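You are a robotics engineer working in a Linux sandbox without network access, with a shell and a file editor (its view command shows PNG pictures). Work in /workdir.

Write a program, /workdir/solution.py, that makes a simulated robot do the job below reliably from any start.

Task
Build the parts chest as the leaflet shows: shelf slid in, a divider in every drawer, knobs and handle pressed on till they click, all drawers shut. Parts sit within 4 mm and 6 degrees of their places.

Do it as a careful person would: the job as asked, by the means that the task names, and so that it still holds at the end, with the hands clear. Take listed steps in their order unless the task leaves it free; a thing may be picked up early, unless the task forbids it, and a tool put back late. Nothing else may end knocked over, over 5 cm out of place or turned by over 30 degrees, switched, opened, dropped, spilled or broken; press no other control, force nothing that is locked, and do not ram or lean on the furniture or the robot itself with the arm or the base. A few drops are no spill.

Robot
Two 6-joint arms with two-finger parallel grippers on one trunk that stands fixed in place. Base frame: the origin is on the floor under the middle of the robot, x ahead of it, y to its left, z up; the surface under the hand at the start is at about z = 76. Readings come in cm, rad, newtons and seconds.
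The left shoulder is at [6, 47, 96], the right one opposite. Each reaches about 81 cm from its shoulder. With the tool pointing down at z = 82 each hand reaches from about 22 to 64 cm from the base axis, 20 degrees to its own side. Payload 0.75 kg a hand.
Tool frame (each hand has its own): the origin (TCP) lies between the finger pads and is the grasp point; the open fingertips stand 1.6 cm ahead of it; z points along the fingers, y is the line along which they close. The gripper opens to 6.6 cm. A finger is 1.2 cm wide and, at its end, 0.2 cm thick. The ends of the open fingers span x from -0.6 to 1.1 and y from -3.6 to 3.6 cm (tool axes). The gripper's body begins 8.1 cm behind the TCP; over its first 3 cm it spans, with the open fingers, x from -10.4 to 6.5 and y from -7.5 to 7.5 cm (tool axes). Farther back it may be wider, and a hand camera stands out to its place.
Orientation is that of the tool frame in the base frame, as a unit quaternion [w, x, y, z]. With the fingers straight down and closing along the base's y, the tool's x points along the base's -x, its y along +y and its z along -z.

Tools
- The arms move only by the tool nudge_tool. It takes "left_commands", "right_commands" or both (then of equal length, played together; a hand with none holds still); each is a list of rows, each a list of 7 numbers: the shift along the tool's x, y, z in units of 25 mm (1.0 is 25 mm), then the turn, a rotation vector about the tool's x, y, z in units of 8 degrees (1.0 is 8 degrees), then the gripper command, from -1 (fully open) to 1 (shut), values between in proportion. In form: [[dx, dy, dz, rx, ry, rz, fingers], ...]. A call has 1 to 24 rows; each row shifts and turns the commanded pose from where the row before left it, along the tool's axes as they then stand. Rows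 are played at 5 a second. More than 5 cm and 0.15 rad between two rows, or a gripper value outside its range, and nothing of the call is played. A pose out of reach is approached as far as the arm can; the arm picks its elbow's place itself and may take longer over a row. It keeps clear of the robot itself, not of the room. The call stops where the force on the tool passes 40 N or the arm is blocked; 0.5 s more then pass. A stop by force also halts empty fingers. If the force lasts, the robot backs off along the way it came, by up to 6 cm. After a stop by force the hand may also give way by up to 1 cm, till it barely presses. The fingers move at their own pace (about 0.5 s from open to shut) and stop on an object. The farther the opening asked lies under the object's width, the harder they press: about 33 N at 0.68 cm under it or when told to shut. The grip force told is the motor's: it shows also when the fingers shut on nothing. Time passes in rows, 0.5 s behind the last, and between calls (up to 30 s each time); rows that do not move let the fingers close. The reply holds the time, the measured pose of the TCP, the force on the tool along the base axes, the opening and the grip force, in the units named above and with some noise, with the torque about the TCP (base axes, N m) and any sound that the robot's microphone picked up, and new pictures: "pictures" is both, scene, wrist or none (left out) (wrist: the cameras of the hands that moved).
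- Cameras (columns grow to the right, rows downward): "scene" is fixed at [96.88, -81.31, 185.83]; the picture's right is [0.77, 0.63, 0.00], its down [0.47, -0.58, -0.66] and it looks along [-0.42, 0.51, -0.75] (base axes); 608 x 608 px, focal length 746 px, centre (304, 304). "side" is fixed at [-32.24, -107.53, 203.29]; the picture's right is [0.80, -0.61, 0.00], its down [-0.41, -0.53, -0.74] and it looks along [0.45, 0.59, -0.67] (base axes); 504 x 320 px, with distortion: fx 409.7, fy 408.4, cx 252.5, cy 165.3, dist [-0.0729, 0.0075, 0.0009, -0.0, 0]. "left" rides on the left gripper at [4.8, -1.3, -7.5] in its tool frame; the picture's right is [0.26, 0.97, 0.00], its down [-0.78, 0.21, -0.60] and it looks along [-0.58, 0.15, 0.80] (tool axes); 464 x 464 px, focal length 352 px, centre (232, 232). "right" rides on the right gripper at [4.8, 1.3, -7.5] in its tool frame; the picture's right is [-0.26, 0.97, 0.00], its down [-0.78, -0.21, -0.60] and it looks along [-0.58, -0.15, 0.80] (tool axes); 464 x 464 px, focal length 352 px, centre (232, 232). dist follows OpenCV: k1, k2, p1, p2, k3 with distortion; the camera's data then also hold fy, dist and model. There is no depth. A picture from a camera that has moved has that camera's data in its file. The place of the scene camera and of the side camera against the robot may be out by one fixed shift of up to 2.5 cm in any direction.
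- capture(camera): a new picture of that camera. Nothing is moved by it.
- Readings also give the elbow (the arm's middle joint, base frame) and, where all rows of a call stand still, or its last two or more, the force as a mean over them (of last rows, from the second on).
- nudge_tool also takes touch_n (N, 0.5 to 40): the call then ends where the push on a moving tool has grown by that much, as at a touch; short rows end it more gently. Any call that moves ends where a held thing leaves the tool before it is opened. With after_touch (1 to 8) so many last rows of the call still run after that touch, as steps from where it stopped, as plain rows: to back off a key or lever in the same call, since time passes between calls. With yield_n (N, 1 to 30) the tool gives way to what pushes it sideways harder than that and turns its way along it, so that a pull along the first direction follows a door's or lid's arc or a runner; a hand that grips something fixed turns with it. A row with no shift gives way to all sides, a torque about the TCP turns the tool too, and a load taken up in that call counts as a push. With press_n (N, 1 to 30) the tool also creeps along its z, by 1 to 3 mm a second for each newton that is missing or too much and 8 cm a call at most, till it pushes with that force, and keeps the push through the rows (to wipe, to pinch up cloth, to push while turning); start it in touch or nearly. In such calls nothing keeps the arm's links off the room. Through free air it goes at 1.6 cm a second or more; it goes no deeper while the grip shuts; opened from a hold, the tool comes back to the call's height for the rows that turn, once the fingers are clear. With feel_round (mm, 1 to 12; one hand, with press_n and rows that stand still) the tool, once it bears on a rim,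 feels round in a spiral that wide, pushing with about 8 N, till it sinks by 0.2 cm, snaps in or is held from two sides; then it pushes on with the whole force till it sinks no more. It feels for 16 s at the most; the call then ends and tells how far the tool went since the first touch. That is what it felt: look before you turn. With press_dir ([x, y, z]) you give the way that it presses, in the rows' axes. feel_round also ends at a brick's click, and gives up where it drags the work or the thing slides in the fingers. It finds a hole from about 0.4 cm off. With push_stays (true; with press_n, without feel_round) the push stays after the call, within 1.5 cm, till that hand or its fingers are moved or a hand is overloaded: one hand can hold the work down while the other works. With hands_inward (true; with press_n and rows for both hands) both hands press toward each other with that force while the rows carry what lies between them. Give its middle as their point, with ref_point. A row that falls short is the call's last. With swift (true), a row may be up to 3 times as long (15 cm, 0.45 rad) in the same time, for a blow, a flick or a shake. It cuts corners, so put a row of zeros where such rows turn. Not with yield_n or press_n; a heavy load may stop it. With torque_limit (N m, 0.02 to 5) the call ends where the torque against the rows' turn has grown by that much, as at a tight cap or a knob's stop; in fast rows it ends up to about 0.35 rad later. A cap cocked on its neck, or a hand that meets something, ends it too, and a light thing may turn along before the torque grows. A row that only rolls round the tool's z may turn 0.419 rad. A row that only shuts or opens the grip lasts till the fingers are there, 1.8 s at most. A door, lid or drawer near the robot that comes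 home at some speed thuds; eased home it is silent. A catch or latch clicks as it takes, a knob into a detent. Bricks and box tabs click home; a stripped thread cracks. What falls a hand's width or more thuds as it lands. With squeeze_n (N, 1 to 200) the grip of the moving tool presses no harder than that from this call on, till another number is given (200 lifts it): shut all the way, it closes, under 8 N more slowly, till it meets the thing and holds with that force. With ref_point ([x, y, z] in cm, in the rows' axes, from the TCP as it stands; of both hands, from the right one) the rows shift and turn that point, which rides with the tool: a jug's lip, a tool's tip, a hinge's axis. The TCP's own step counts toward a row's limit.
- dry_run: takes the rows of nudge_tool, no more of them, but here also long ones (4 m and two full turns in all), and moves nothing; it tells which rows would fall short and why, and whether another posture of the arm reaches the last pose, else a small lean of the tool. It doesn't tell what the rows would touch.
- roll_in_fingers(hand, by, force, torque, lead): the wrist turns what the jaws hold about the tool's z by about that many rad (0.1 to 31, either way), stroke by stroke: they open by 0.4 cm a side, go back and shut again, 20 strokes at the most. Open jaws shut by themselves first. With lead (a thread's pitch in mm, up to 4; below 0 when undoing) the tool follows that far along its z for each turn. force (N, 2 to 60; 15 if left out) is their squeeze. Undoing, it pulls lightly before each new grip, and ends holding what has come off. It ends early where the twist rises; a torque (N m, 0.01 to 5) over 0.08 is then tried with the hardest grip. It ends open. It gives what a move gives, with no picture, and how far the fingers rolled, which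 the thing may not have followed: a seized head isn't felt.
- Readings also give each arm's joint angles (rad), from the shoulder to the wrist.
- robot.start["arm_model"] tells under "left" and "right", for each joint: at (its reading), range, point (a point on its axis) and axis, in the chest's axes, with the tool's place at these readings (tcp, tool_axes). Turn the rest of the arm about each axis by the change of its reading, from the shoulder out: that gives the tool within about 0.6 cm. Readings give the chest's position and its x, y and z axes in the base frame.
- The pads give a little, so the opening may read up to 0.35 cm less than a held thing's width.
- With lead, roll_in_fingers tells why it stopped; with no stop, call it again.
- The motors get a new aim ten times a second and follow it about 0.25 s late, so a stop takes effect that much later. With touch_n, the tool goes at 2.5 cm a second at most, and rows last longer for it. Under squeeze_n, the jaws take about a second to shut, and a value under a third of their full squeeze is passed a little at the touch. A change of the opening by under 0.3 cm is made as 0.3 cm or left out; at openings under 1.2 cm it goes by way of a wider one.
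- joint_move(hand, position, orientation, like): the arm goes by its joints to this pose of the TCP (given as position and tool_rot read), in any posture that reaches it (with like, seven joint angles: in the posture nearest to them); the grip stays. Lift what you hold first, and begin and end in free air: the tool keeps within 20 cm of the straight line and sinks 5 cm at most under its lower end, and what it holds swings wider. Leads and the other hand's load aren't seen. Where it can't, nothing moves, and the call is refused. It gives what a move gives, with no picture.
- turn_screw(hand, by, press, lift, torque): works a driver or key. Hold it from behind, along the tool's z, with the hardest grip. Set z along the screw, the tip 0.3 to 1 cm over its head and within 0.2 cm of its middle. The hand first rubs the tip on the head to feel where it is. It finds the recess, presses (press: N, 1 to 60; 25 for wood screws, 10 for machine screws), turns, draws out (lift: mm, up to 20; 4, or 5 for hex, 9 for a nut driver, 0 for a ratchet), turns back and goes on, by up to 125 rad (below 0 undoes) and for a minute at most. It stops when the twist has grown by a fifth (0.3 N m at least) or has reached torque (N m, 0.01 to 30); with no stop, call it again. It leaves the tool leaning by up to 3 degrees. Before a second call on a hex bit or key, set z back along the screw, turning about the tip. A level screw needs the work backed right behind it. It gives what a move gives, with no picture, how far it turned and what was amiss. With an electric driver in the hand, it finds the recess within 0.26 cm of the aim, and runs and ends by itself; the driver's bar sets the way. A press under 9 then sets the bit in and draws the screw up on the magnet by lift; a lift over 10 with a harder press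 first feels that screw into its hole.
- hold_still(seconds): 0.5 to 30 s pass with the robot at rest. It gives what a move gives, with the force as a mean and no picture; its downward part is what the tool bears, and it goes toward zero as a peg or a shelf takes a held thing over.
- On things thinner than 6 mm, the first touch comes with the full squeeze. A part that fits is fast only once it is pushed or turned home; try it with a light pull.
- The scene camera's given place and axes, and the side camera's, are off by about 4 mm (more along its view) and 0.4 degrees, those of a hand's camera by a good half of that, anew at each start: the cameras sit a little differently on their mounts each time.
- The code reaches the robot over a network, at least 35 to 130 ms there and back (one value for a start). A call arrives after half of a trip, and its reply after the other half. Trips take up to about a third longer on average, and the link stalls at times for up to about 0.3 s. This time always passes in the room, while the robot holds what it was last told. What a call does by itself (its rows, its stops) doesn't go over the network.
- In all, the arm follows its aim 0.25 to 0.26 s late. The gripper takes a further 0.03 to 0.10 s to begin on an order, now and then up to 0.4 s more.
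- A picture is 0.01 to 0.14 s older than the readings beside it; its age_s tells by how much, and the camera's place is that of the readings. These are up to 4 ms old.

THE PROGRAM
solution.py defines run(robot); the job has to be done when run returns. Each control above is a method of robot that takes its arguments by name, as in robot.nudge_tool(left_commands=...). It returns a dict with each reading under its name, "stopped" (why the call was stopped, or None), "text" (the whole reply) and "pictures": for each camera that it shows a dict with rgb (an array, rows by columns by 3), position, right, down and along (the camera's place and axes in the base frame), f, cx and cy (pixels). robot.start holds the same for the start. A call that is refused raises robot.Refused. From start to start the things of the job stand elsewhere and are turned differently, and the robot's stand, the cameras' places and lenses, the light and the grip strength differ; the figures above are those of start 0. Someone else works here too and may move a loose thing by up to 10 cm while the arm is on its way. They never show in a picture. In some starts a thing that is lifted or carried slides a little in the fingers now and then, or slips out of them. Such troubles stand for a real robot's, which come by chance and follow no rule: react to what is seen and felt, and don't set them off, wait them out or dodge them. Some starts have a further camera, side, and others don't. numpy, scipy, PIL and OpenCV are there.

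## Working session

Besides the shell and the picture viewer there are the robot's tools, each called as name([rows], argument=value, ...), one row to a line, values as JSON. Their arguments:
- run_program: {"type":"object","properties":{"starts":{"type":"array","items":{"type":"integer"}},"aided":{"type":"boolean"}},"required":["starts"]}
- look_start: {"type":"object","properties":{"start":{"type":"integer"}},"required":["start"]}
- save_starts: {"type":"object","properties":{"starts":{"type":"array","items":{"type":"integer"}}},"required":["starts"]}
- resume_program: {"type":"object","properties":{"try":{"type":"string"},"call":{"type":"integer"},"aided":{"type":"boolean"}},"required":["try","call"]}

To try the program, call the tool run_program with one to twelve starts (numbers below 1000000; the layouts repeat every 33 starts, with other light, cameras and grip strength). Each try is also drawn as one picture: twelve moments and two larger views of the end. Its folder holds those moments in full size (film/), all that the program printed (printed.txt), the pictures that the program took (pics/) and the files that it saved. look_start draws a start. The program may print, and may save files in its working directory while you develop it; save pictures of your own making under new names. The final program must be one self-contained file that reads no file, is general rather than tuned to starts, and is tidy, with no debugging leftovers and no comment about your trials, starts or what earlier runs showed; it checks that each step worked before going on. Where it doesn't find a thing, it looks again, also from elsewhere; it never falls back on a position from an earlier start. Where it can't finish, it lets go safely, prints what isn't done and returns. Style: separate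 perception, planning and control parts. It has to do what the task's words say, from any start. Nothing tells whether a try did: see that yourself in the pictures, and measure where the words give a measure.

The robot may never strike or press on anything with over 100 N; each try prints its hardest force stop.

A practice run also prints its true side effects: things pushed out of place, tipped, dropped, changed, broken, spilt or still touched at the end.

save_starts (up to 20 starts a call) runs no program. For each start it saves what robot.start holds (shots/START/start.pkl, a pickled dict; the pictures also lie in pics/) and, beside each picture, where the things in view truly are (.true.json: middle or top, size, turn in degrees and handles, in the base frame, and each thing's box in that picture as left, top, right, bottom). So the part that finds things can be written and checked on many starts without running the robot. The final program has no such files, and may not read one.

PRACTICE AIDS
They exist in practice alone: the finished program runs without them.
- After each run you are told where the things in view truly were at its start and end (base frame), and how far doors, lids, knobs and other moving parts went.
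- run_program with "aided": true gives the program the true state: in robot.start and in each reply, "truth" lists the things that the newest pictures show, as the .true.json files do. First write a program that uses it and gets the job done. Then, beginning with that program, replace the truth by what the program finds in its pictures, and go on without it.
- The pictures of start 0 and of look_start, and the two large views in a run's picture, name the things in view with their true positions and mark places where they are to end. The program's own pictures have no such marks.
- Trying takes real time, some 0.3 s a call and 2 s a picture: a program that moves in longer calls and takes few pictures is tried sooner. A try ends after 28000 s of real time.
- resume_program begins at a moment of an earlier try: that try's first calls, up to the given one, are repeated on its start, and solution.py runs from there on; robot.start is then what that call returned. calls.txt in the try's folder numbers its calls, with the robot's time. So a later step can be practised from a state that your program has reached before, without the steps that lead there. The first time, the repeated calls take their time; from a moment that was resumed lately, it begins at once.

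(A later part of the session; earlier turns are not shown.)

View /workdir/v/m0.png

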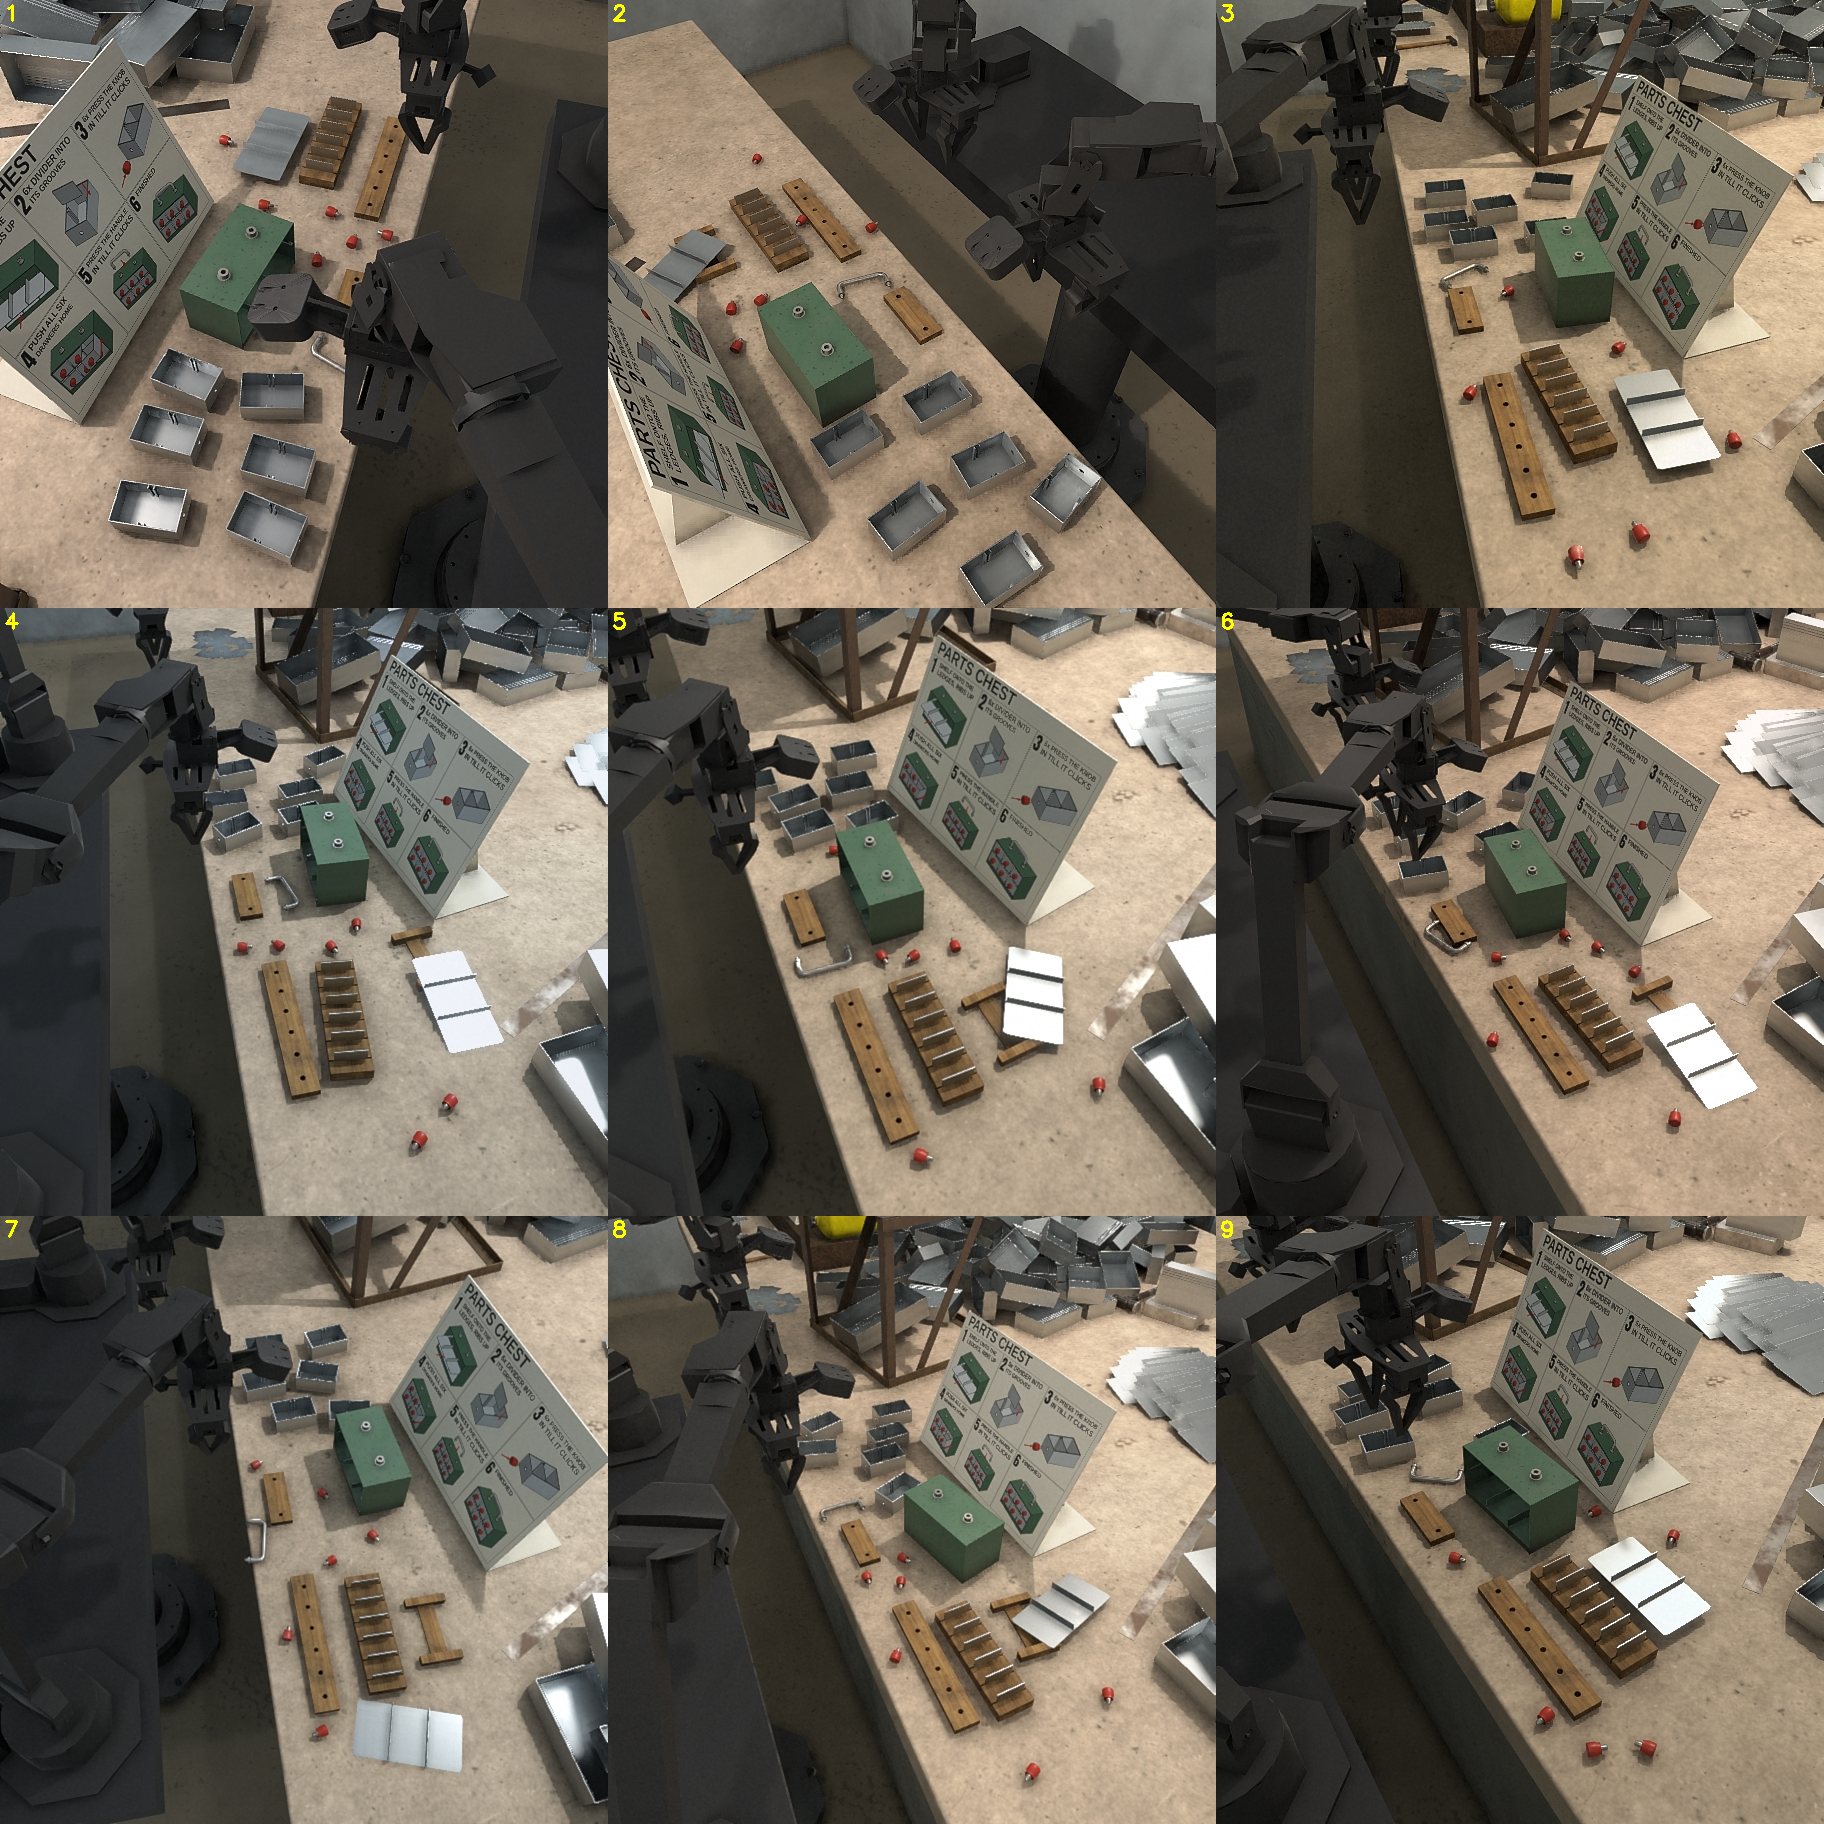

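View /workdir/v/m1.png

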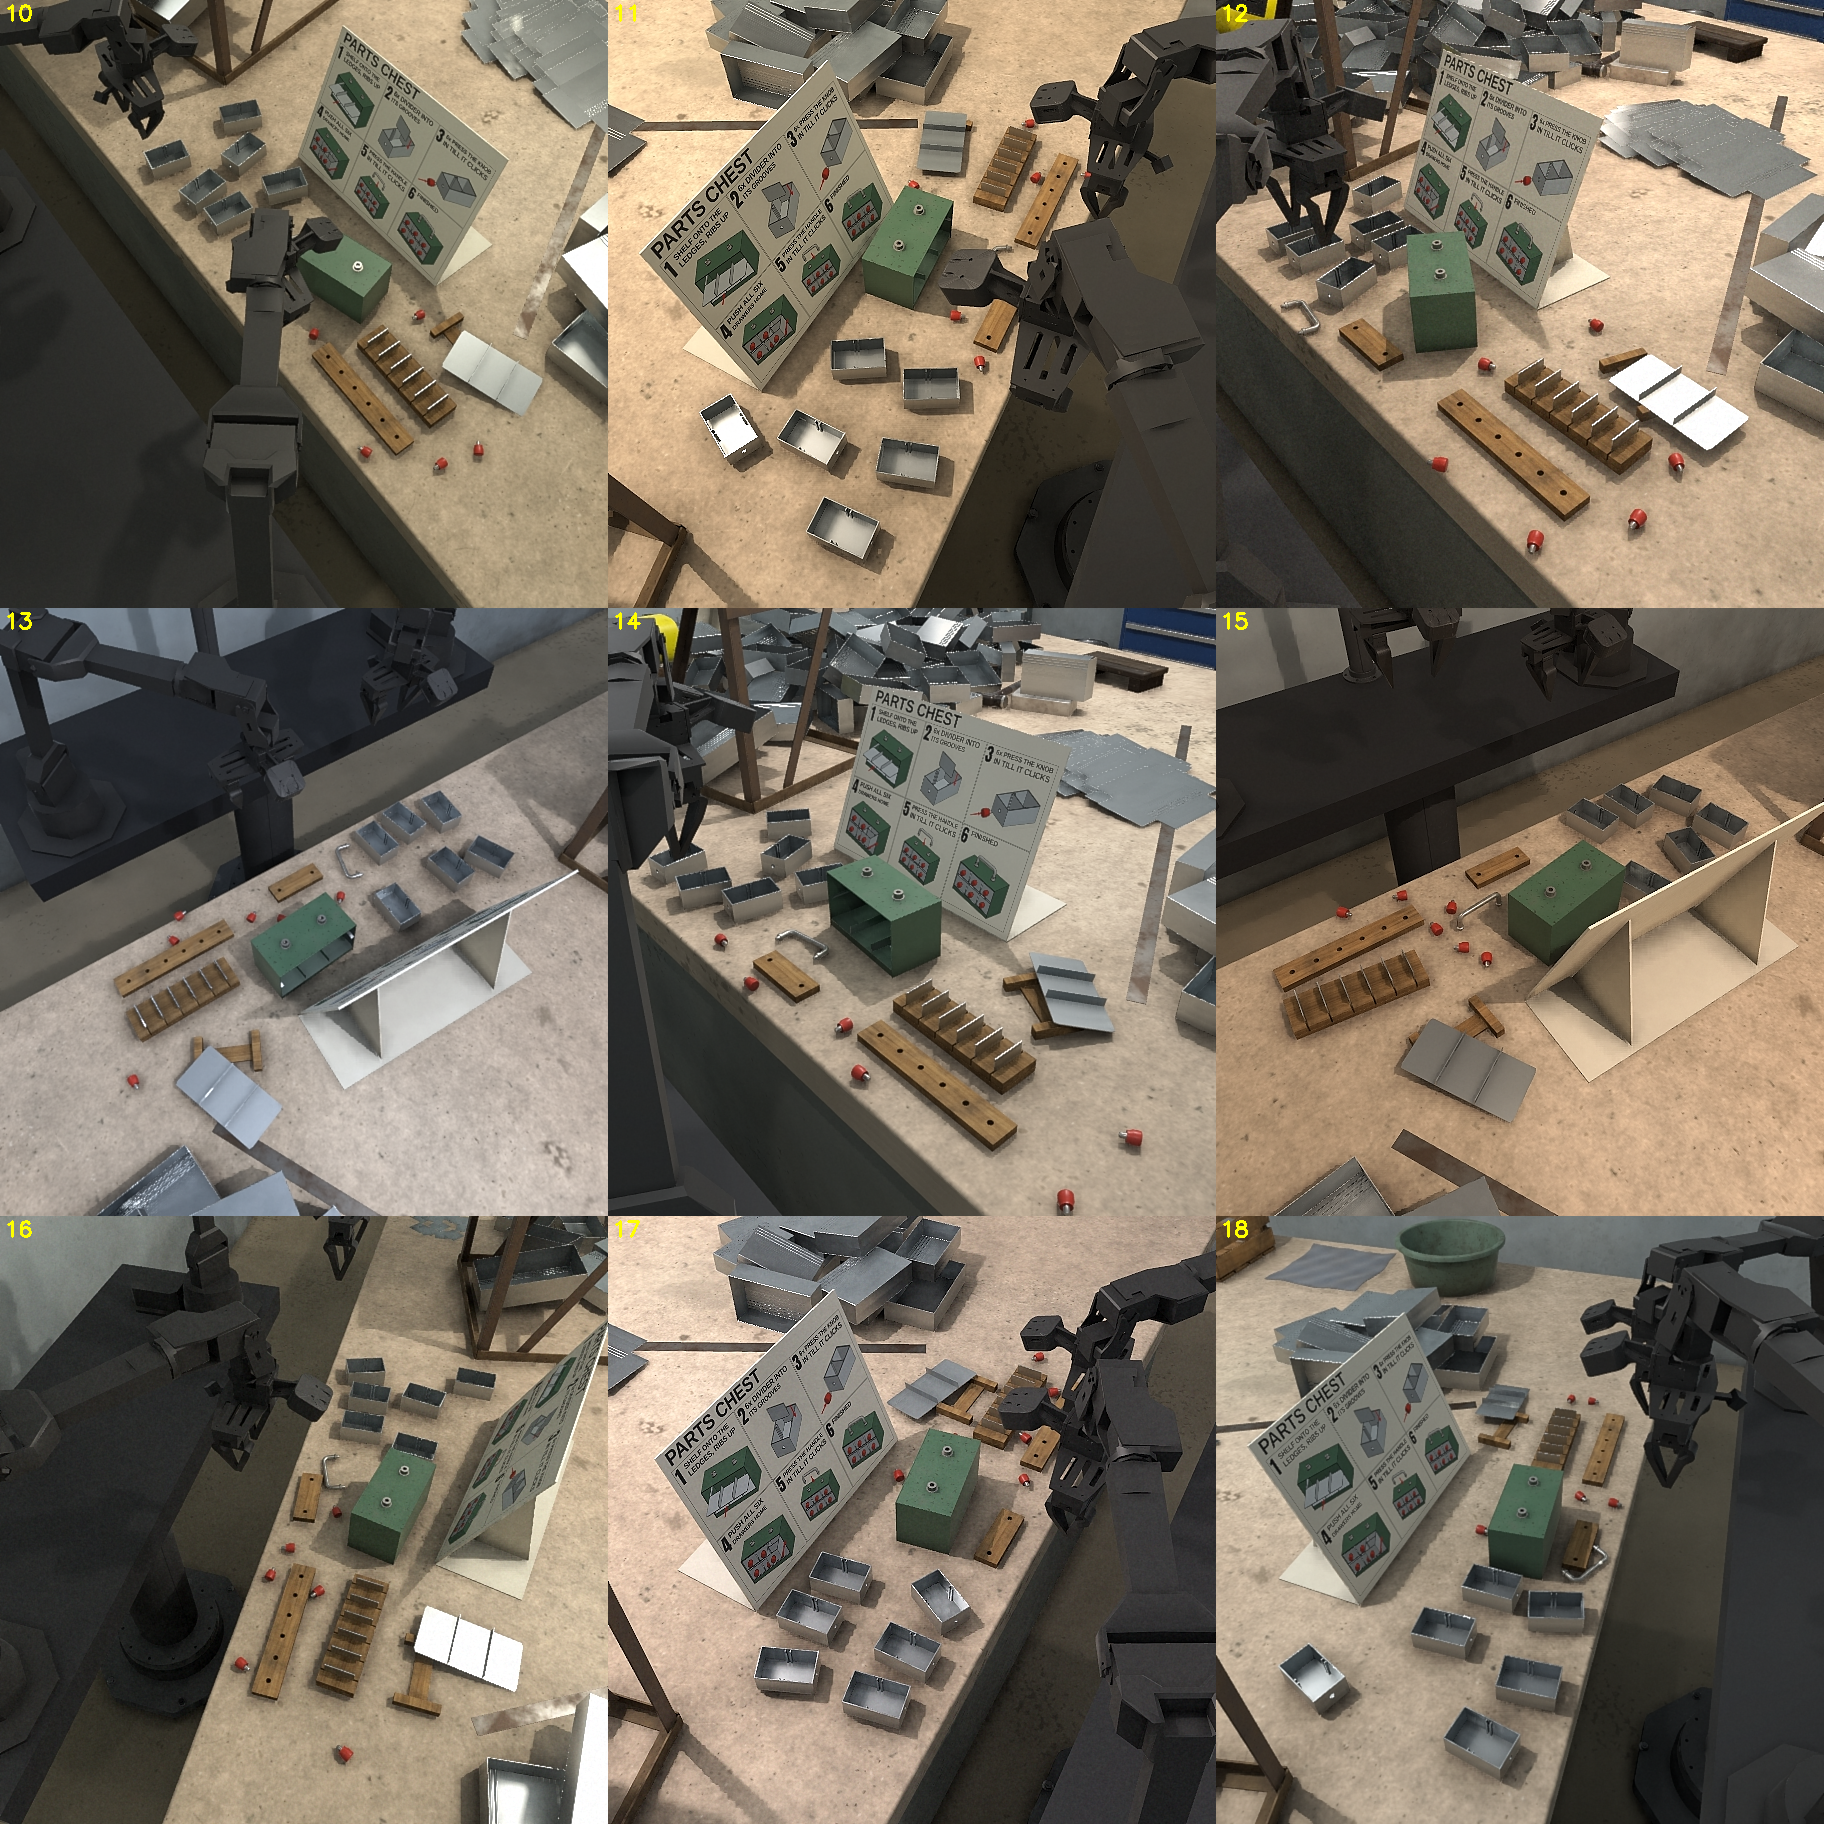

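View /workdir/v/m2.png

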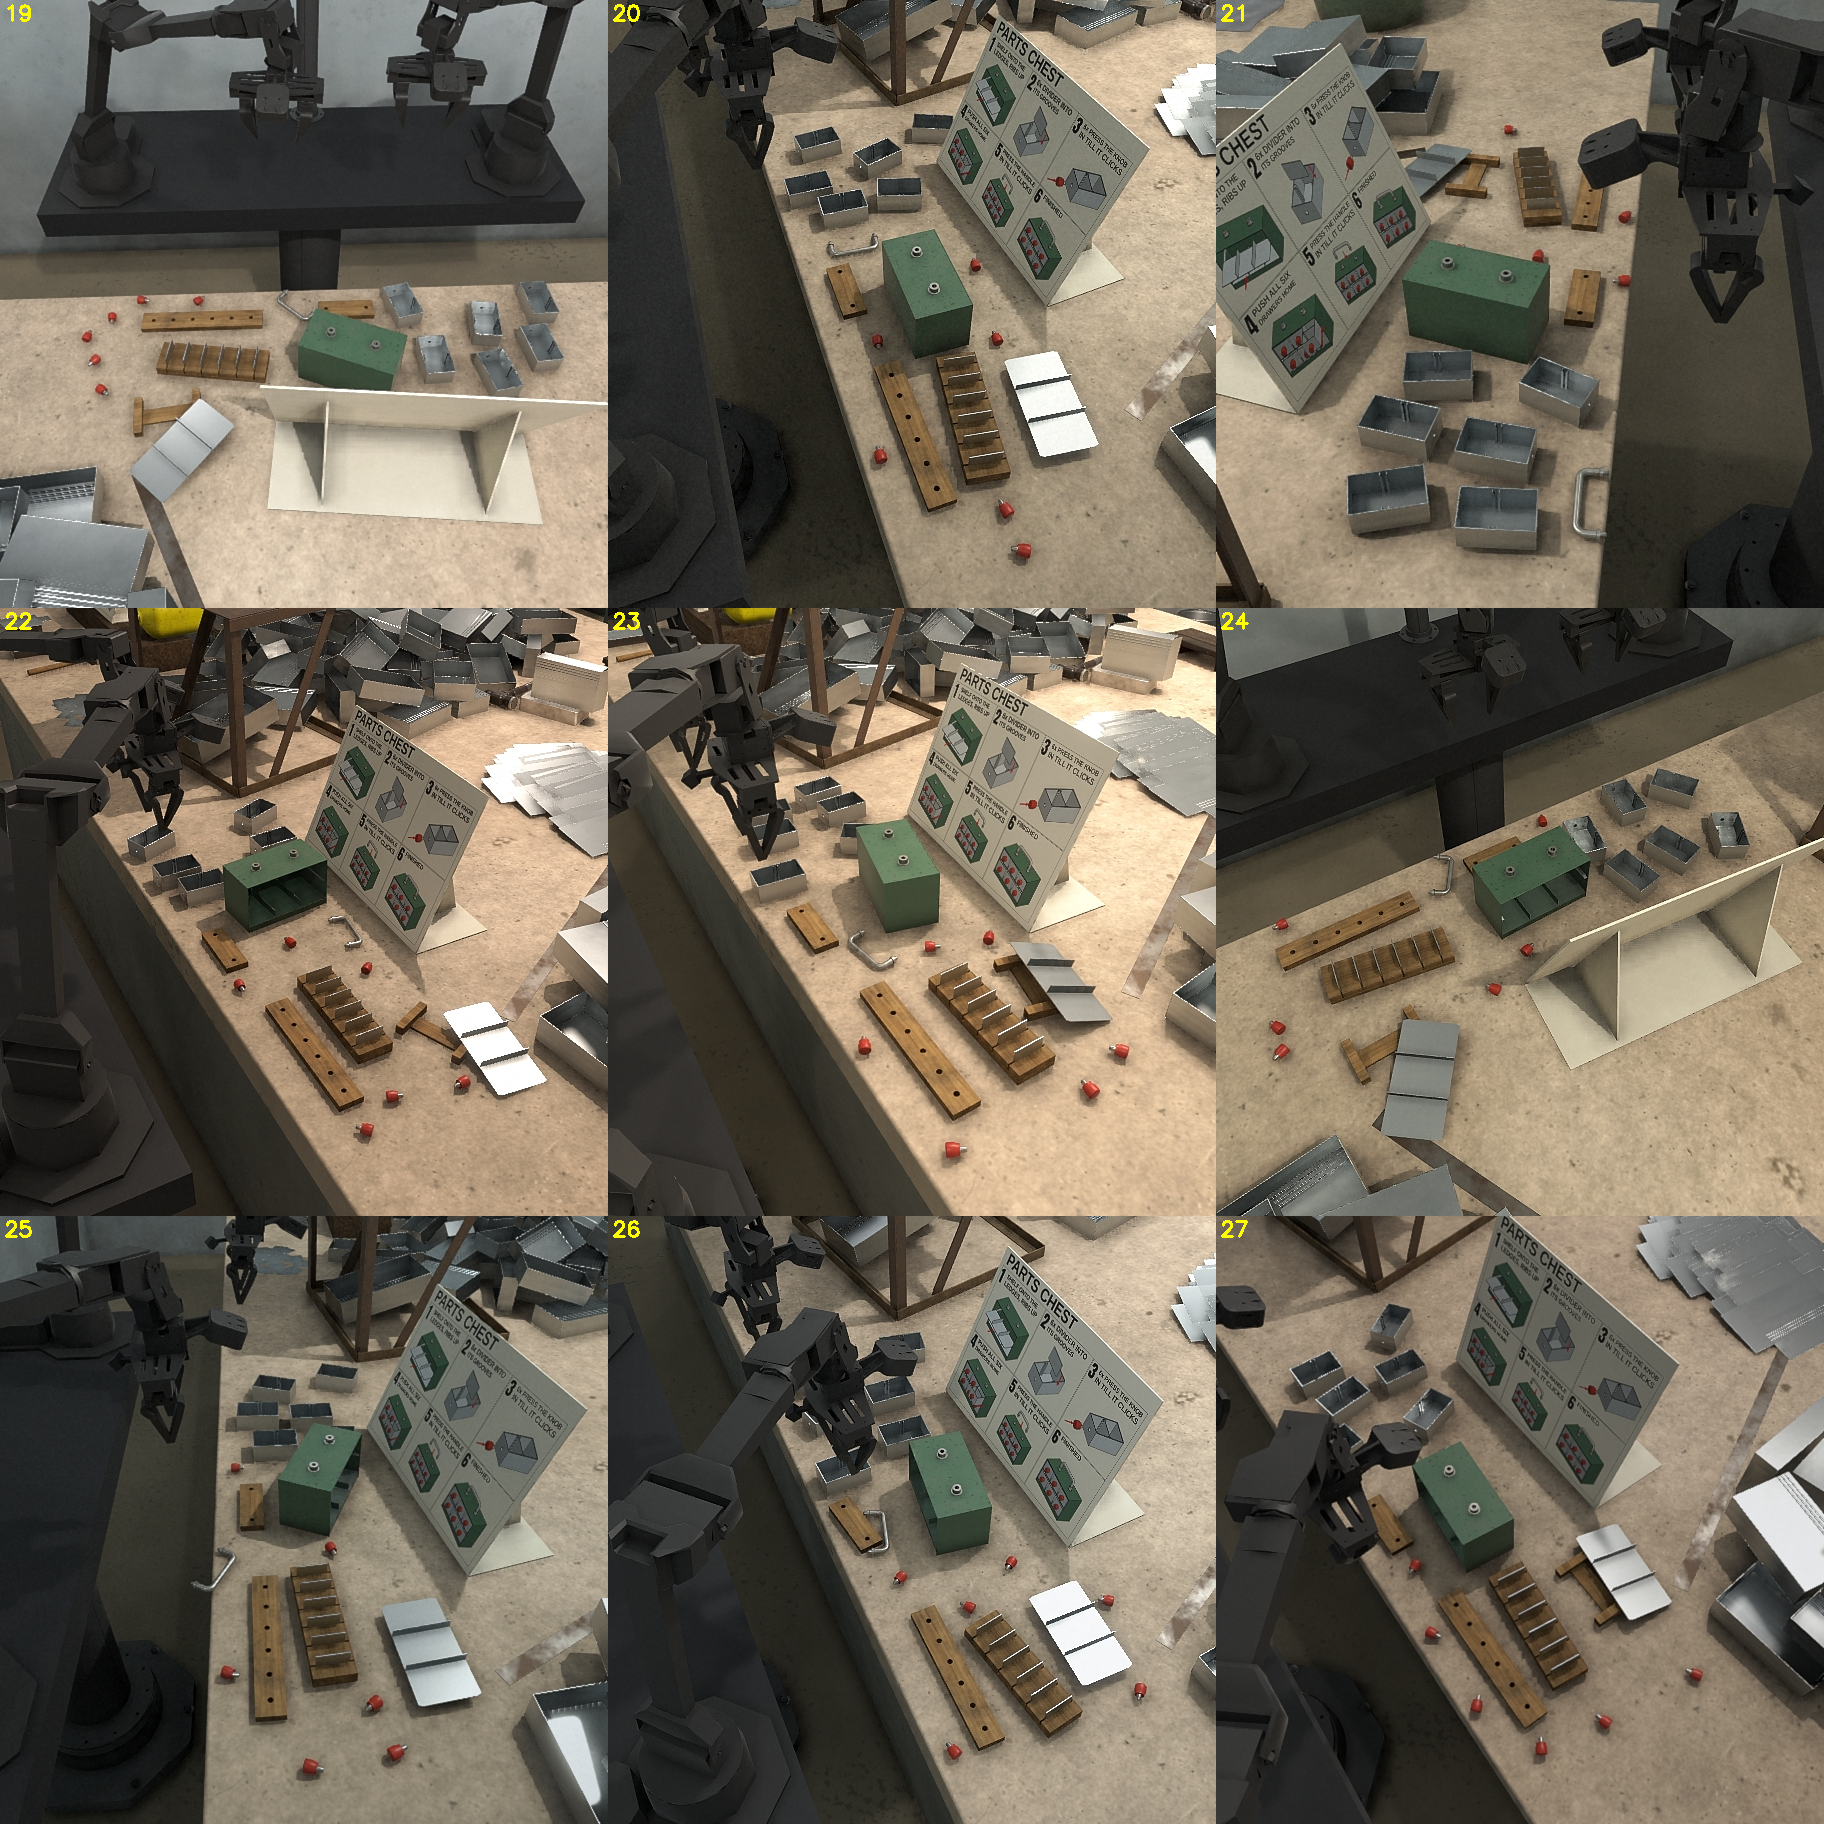

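View /workdir/v/m3.png

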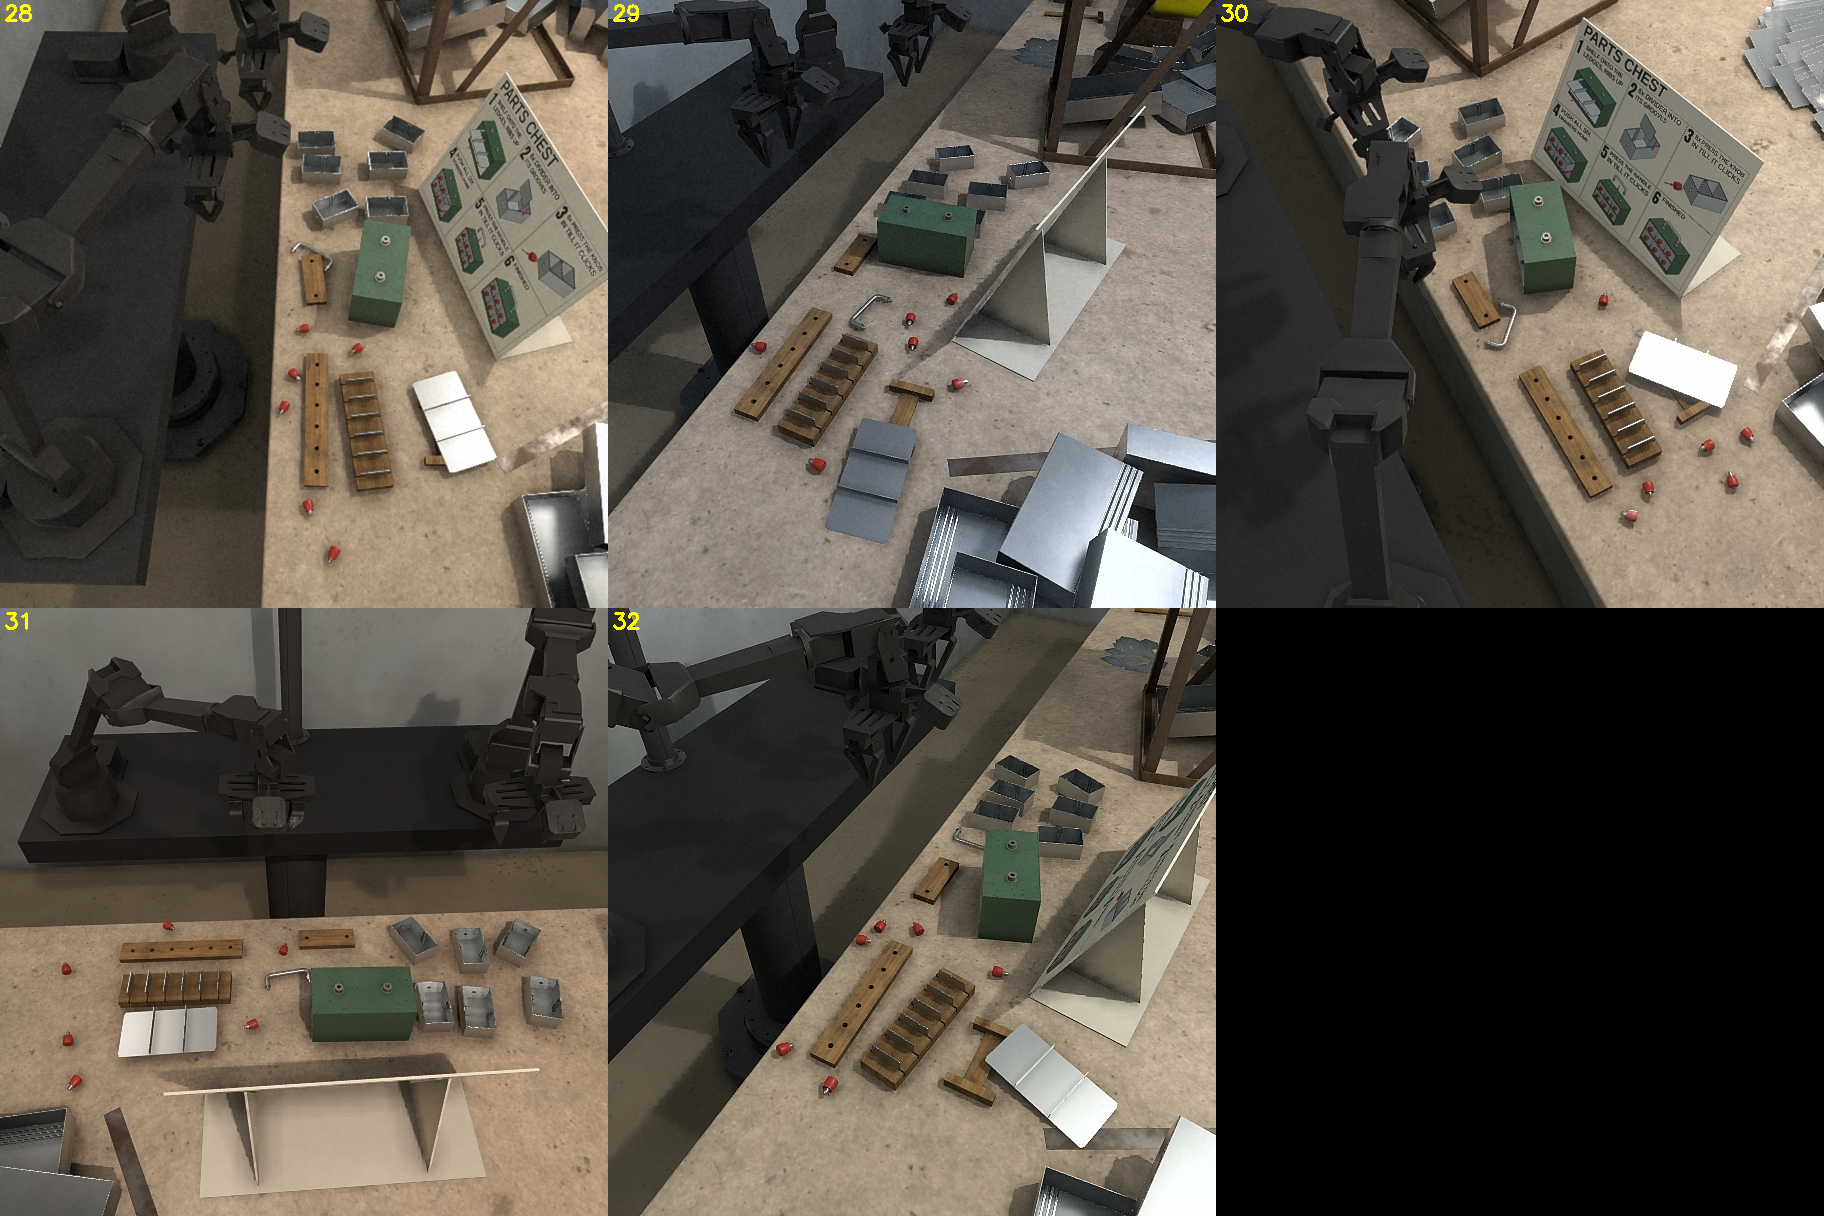

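```bash
cd /workdir
cat > dev/base0.py <<'E'
import numpy as np, time, pickle
from scipy.spatial.transform import Rotation as Rot
def qmat(q): return Rot.from_quat([q[1],q[2],q[3],q[0]]).as_matrix()
def rv(v): return Rot.from_rotvec(v).as_matrix()
def logm(R): return Rot.from_matrix(R).as_rotvec()
DOWN=np.diag([-1.,1,-1])
def tool(yaw=0,pitch=0,roll=0):
    return rv([0,0,np.radians(yaw)])@rv([0,-np.radians(pitch),0])@DOWN@rv([0,0,np.radians(roll)])
LOG=[]
class Arm:
    def __init__(s,robot,side):
        s.r=robot; s.side=side; s.read(robot.start); s.cp=s.p.copy(); s.cR=s.R.copy(); s.g=-1
    def read(s,rep):
        s.p=np.array(rep[s.side+'_position']); s.R=qmat(rep[s.side+'_tool_rot']); s.rep=rep
    def rows(s,p,R,step=4.0,rot=0.13,n=None):
        d=np.array(p)-s.cp; w=logm(s.cR.T@R)
        n=n or max(1,int(np.ceil(max(np.linalg.norm(d)/step,np.linalg.norm(w)/rot))))
        out=[]
        for i in range(n):
            out.append([*(s.cR.T@d/n/2.5),*(w/n/np.radians(8)),s.g])
            s.cR=s.cR@rv(w/n)
        s.cp=np.array(p,float)
        return [[float(x) for x in r] for r in out]
    def play(s,rows,**kw):
        for i in range(0,len(rows),24):
            t=time.time()
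            k=dict(kw)
            if i+24<len(rows): k['pictures']='none'
            rep=s.r.nudge_tool(**{s.side+'_commands':rows[i:i+24]},**k)
            s.read(rep)
            LOG.append(dict(side=s.side,cp=s.cp.copy(),cR=s.cR.copy(),rows=rows[i:i+24],rep=rep,dt=time.time()-t))
        return rep
    def go(s,p,R=None,pictures='none',hold=0,step=4.0,**kw):
        R=s.cR if R is None else R
        rows=s.rows(p,R,step)+[[0,0,0,0,0,0,s.g]]*hold
        rep=s.play(rows,pictures=pictures,**kw)
        print(s.side,'t',rep['clock'],'cmd',s.cp.round(2),'err',(s.p-s.cp).round(2),np.degrees(logm(s.R@s.cR.T)).round(2),'F',rep[s.side+'_wrist_force'],rep['stopped'],'%.2fs'%LOG[-1]['dt'])
        return rep
def save():
    pickle.dump(LOG,open('log.pkl','wb'))
E
cat dev/base0.py > solution.py; cat >> solution.py <<'E'
def run(robot):
    import os; print(os.getcwd())
    L=Arm(robot,'left'); R=Arm(robot,'right')
    print(L.go([38,24,100],tool(),pictures='wrist')['text'])
    for i in range(2): L.go(L.cp,hold=1)
    for ax in range(3):
        for sg in (1,-1):
            for i in range(6):
                d=np.zeros(3); d[ax]=0.1*sg
                L.go(L.cp+d)
    for g in (-0.5,0,0.5,0.8,1,-1):
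        L.g=g; r=L.go(L.cp,hold=3,pictures='wrist'); print(r['left_opening'],r['left_gripper_force'])
    L.go([43,26,90],tool(),pictures='wrist',hold=2)
    L.go([45,26,85],tool(),pictures='wrist',hold=2)
    L.go([41,26,83],tool(0,30),pictures='both',hold=2)
    L.go([40,26,90],tool(0,30),hold=2)
    L.go([44,14,88],tool(-32,30),pictures='wrist',hold=2)
    L.go([45,13,83],tool(-32,45),pictures='both',hold=2)
    L.go([45,14,93],tool(-32,45),hold=2)
    L.go([52,9,92],tool(-32,25),pictures='both',hold=2)
    L.go([35,24,105],tool(),hold=2)
    R.go([41,-9,88],tool(),pictures='wrist',hold=2)
    R.go([42,-8.5,81],tool(),pictures='wrist',hold=2)
    R.go([42,-8.5,88],tool(),hold=2)
    R.go([54,-8,85],tool(30,15),pictures='wrist',hold=2)
    R.go([53,-18,85],tool(0,0),pictures='wrist',hold=2)
    R.go([53,-22,85],tool(80,0),pictures='both',hold=2)
    R.go([67,-24,86],tool(0,25),pictures='both',hold=2)
    print(robot.dry_run(right_commands=[[0,0,10,0,0,0,-1],[-10,0,0,0,0,0,-1]]))
    t=time.time(); c=robot.capture(camera='side'); print(time.time()-t, {k:v for k,v in c.items() if k!='pictures'})
    save()
E
```

```text
(no output)
```

run_program(starts=[0], aided=true)

```text
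start 0: the program ran to its end; ended at 74 s after 63 calls; force stops 0; side effects: none; picture: runs/003_start0/film.png
truly, at the start (base frame, cm): chest case middle [54.0, 7.9, 81.3], turned -122.0 degrees; ribbed shelf middle [72.1, -24.6, 77.7], turned 81.0 degrees; small steel drawer middle [44.5, 43.1, 77.8], turned -90.0 degrees; drawer divider middle [54.4, -15.5, 78.4], turned -97.0 degrees; small steel drawer middle [47.0, 35.2, 77.8], turned -96.0 degrees; drawer divider middle [54.0, -18.6, 78.4], turned -97.0 degrees; small steel drawer middle [45.0, 25.9, 77.8], turned -94.0 degrees; drawer divider middle [53.6, -21.8, 78.4], turned -97.0 degrees; small steel drawer middle [59.2, 39.7, 77.8], turned -97.0 degrees; drawer divider middle [53.2, -25.0, 78.4], turned -97.0 degrees; small steel drawer middle [59.7, 31.9, 77.8], turned -91.0 degrees; drawer divider middle [52.8, -28.2, 78.4], turned -97.0 degrees; small steel drawer middle [57.7, 23.5, 77.8], turned -71.0 degrees; drawer divider middle [52.5, -31.3, 78.4], turned -97.0 degrees; red knob middle [41.9, -8.2, 76.8], turned 175.0 degrees; red knob middle [38.8, -17.5, 76.9], turned -167.0 degrees
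truly, at the end (base frame, cm): chest case middle [54.0, 7.9, 81.3], turned -122.0 degrees; ribbed shelf middle [72.1, -24.6, 77.7], turned 81.0 degrees; small steel drawer middle [44.5, 43.1, 77.8], turned -90.0 degrees; small steel drawer middle [47.0, 35.2, 77.8], turned -96.0 degrees; drawer divider middle [54.0, -18.6, 78.4], turned -97.0 degrees; small steel drawer middle [40.5, 17.1, 77.8], turned -106.0 degrees; drawer divider middle [53.6, -21.8, 78.4], turned -97.0 degrees; small steel drawer middle [59.2, 39.7, 77.8], turned -97.0 degrees; drawer divider middle [53.2, -25.0, 78.4], turned -97.0 degrees; small steel drawer middle [59.7, 31.9, 77.8], turned -91.0 degrees; drawer divider middle [52.8, -28.2, 78.4], turned -97.0 degrees; small steel drawer middle [57.7, 23.5, 77.8], turned -71.0 degrees; drawer divider middle [52.5, -31.3, 78.4], turned -97.0 degrees; red knob middle [38.8, -17.5, 76.9], turned -167.0 degrees; red knob middle [40.3, -41.9, 76.8], turned -129.0 degrees; red knob middle [61.7, -38.7, 76.9], turned -49.0 degrees
.7, 1.7, 2.4], 'yaw': -167.0, 'tilt': 92, 'foot_top_z': [76.0, 77.8]}, {'name': 'red knob', 'centre': [40.3, -41.9, 76.8], 'size': [1.7, 1.7, 2.4], 'yaw': -129.0, 'tilt': 92, 'foot_top_z': [75.8, 77.9]}], 'pictures': {}}
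0.30649805068969727 {'stopped': None, 'text': 'taken', 'taken': '', 'truth': [{'name': 'chest case', 'centre': [54.0, 7.9, 81.3], 'size': [17.0, 8.9, 10.7], 'yaw': -122.0, 'tilt': 0, 'foot_top_z': [76.0, 86.7]}, {'name': 'ribbed shelf', 'centre': [72.1, -24.6, 77.7], 'size': [16.4, 8.4, 1.5], 'yaw': 81.0, 'tilt': 11, 'foot_top_z': [76.1, 79.2]}, {'name': 'small steel drawer', 'centre': [44.5, 43.1, 77.8], 'size': [5.2, 3.6, 8.4], 'yaw': -90.0, 'tilt': 90, 'foot_top_z': [76.0, 79.6]}, {'name': 'small steel drawer', 'centre': [47.0, 35.2, 77.8], 'size': [5.2, 3.6, 8.4], 'yaw': -96.0, 'tilt': 90, 'foot_top_z': [76.0, 79.6]}, {'name': 'drawer divider', 'centre': [54.0, -18.6, 78.4], 'size': [0.2, 4.7, 3.2], 'yaw': -97.0, 'tilt': 0, 'foot_top_z': [76.8, 80.0]}, {'name': 'small steel drawer', 'centre': [40.5, 17.1, 77.8], 'size': [5.2, 3.6, 8.4], 'yaw': -106.0, 'tilt': 90, 'foot_top_z': [76.0, 79.6]}, {'name': 'drawer divider', 'centre': [53.6, -21.8, 78.4], 'size': [0.2, 4.7, 3.2], 'yaw': -97.0, 'tilt': 0, 'foot_top_z': [76.8, 80.0]}, {'name': 'small steel drawer', 'centre': [59.2, 39.7, 77.8], 'size': [5.2, 3.6, 8.4], 'yaw': -97.0, 'tilt': 90, 'foot_top_z': [76.0, 79.6]}, {'name': 'drawer divider', 'centre': [53.2, -25.0, 78.4], 'size': [0.2, 4.7, 3.2], 'yaw': -97.0, 'tilt': 0, 'foot_top_z': [76.8, 80.0]}, {'name': 'small steel drawer', 'centre': [59.7, 31.9, 77.8], 'size': [5.2, 3.6, 8.4], 'yaw': -91.0, 'tilt': 90, 'foot_top_z': [76.0, 79.6]}, {'name': 'drawer divider', 'centre': [52.8, -28.2, 78.4], 'size': [0.2, 4.7, 3.2], 'yaw': -97.0, 'tilt': 0, 'foot_top_z': [76.8, 80.0]}, {'name': 'small steel drawer', 'centre': [57.7, 23.5, 77.8], 'size': [5.2, 3.6, 8.4], 'yaw': -71.0, 'tilt': 90, 'foot_top_z': [76.0, 79.6]}, {'name': 'drawer divider', 'centre': [52.5, -31.3, 78.4],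 'size': [0.2, 4.7, 3.2], 'yaw': -97.0, 'tilt': 0, 'foot_top_z': [76.8, 80.0]}, {'name': 'red knob', 'centre': [38.8, -17.5, 76.9], 'size': [1.7, 1.7, 2.4], 'yaw': -167.0, 'tilt': 92, 'foot_top_z': [76.0, 77.8]}, {'name': 'red knob', 'centre': [40.3, -41.9, 76.8], 'size': [1.7, 1.7, 2.4], 'yaw': -129.0, 'tilt': 92, 'foot_top_z': [75.8, 77.9]}, {'name': 'red knob', 'centre': [61.7, -38.7, 76.9], 'size': [1.7, 1.7, 2.4], 'yaw': -49.0, 'tilt': 92, 'foot_top_z': [76.0, 77.8]}]}
```

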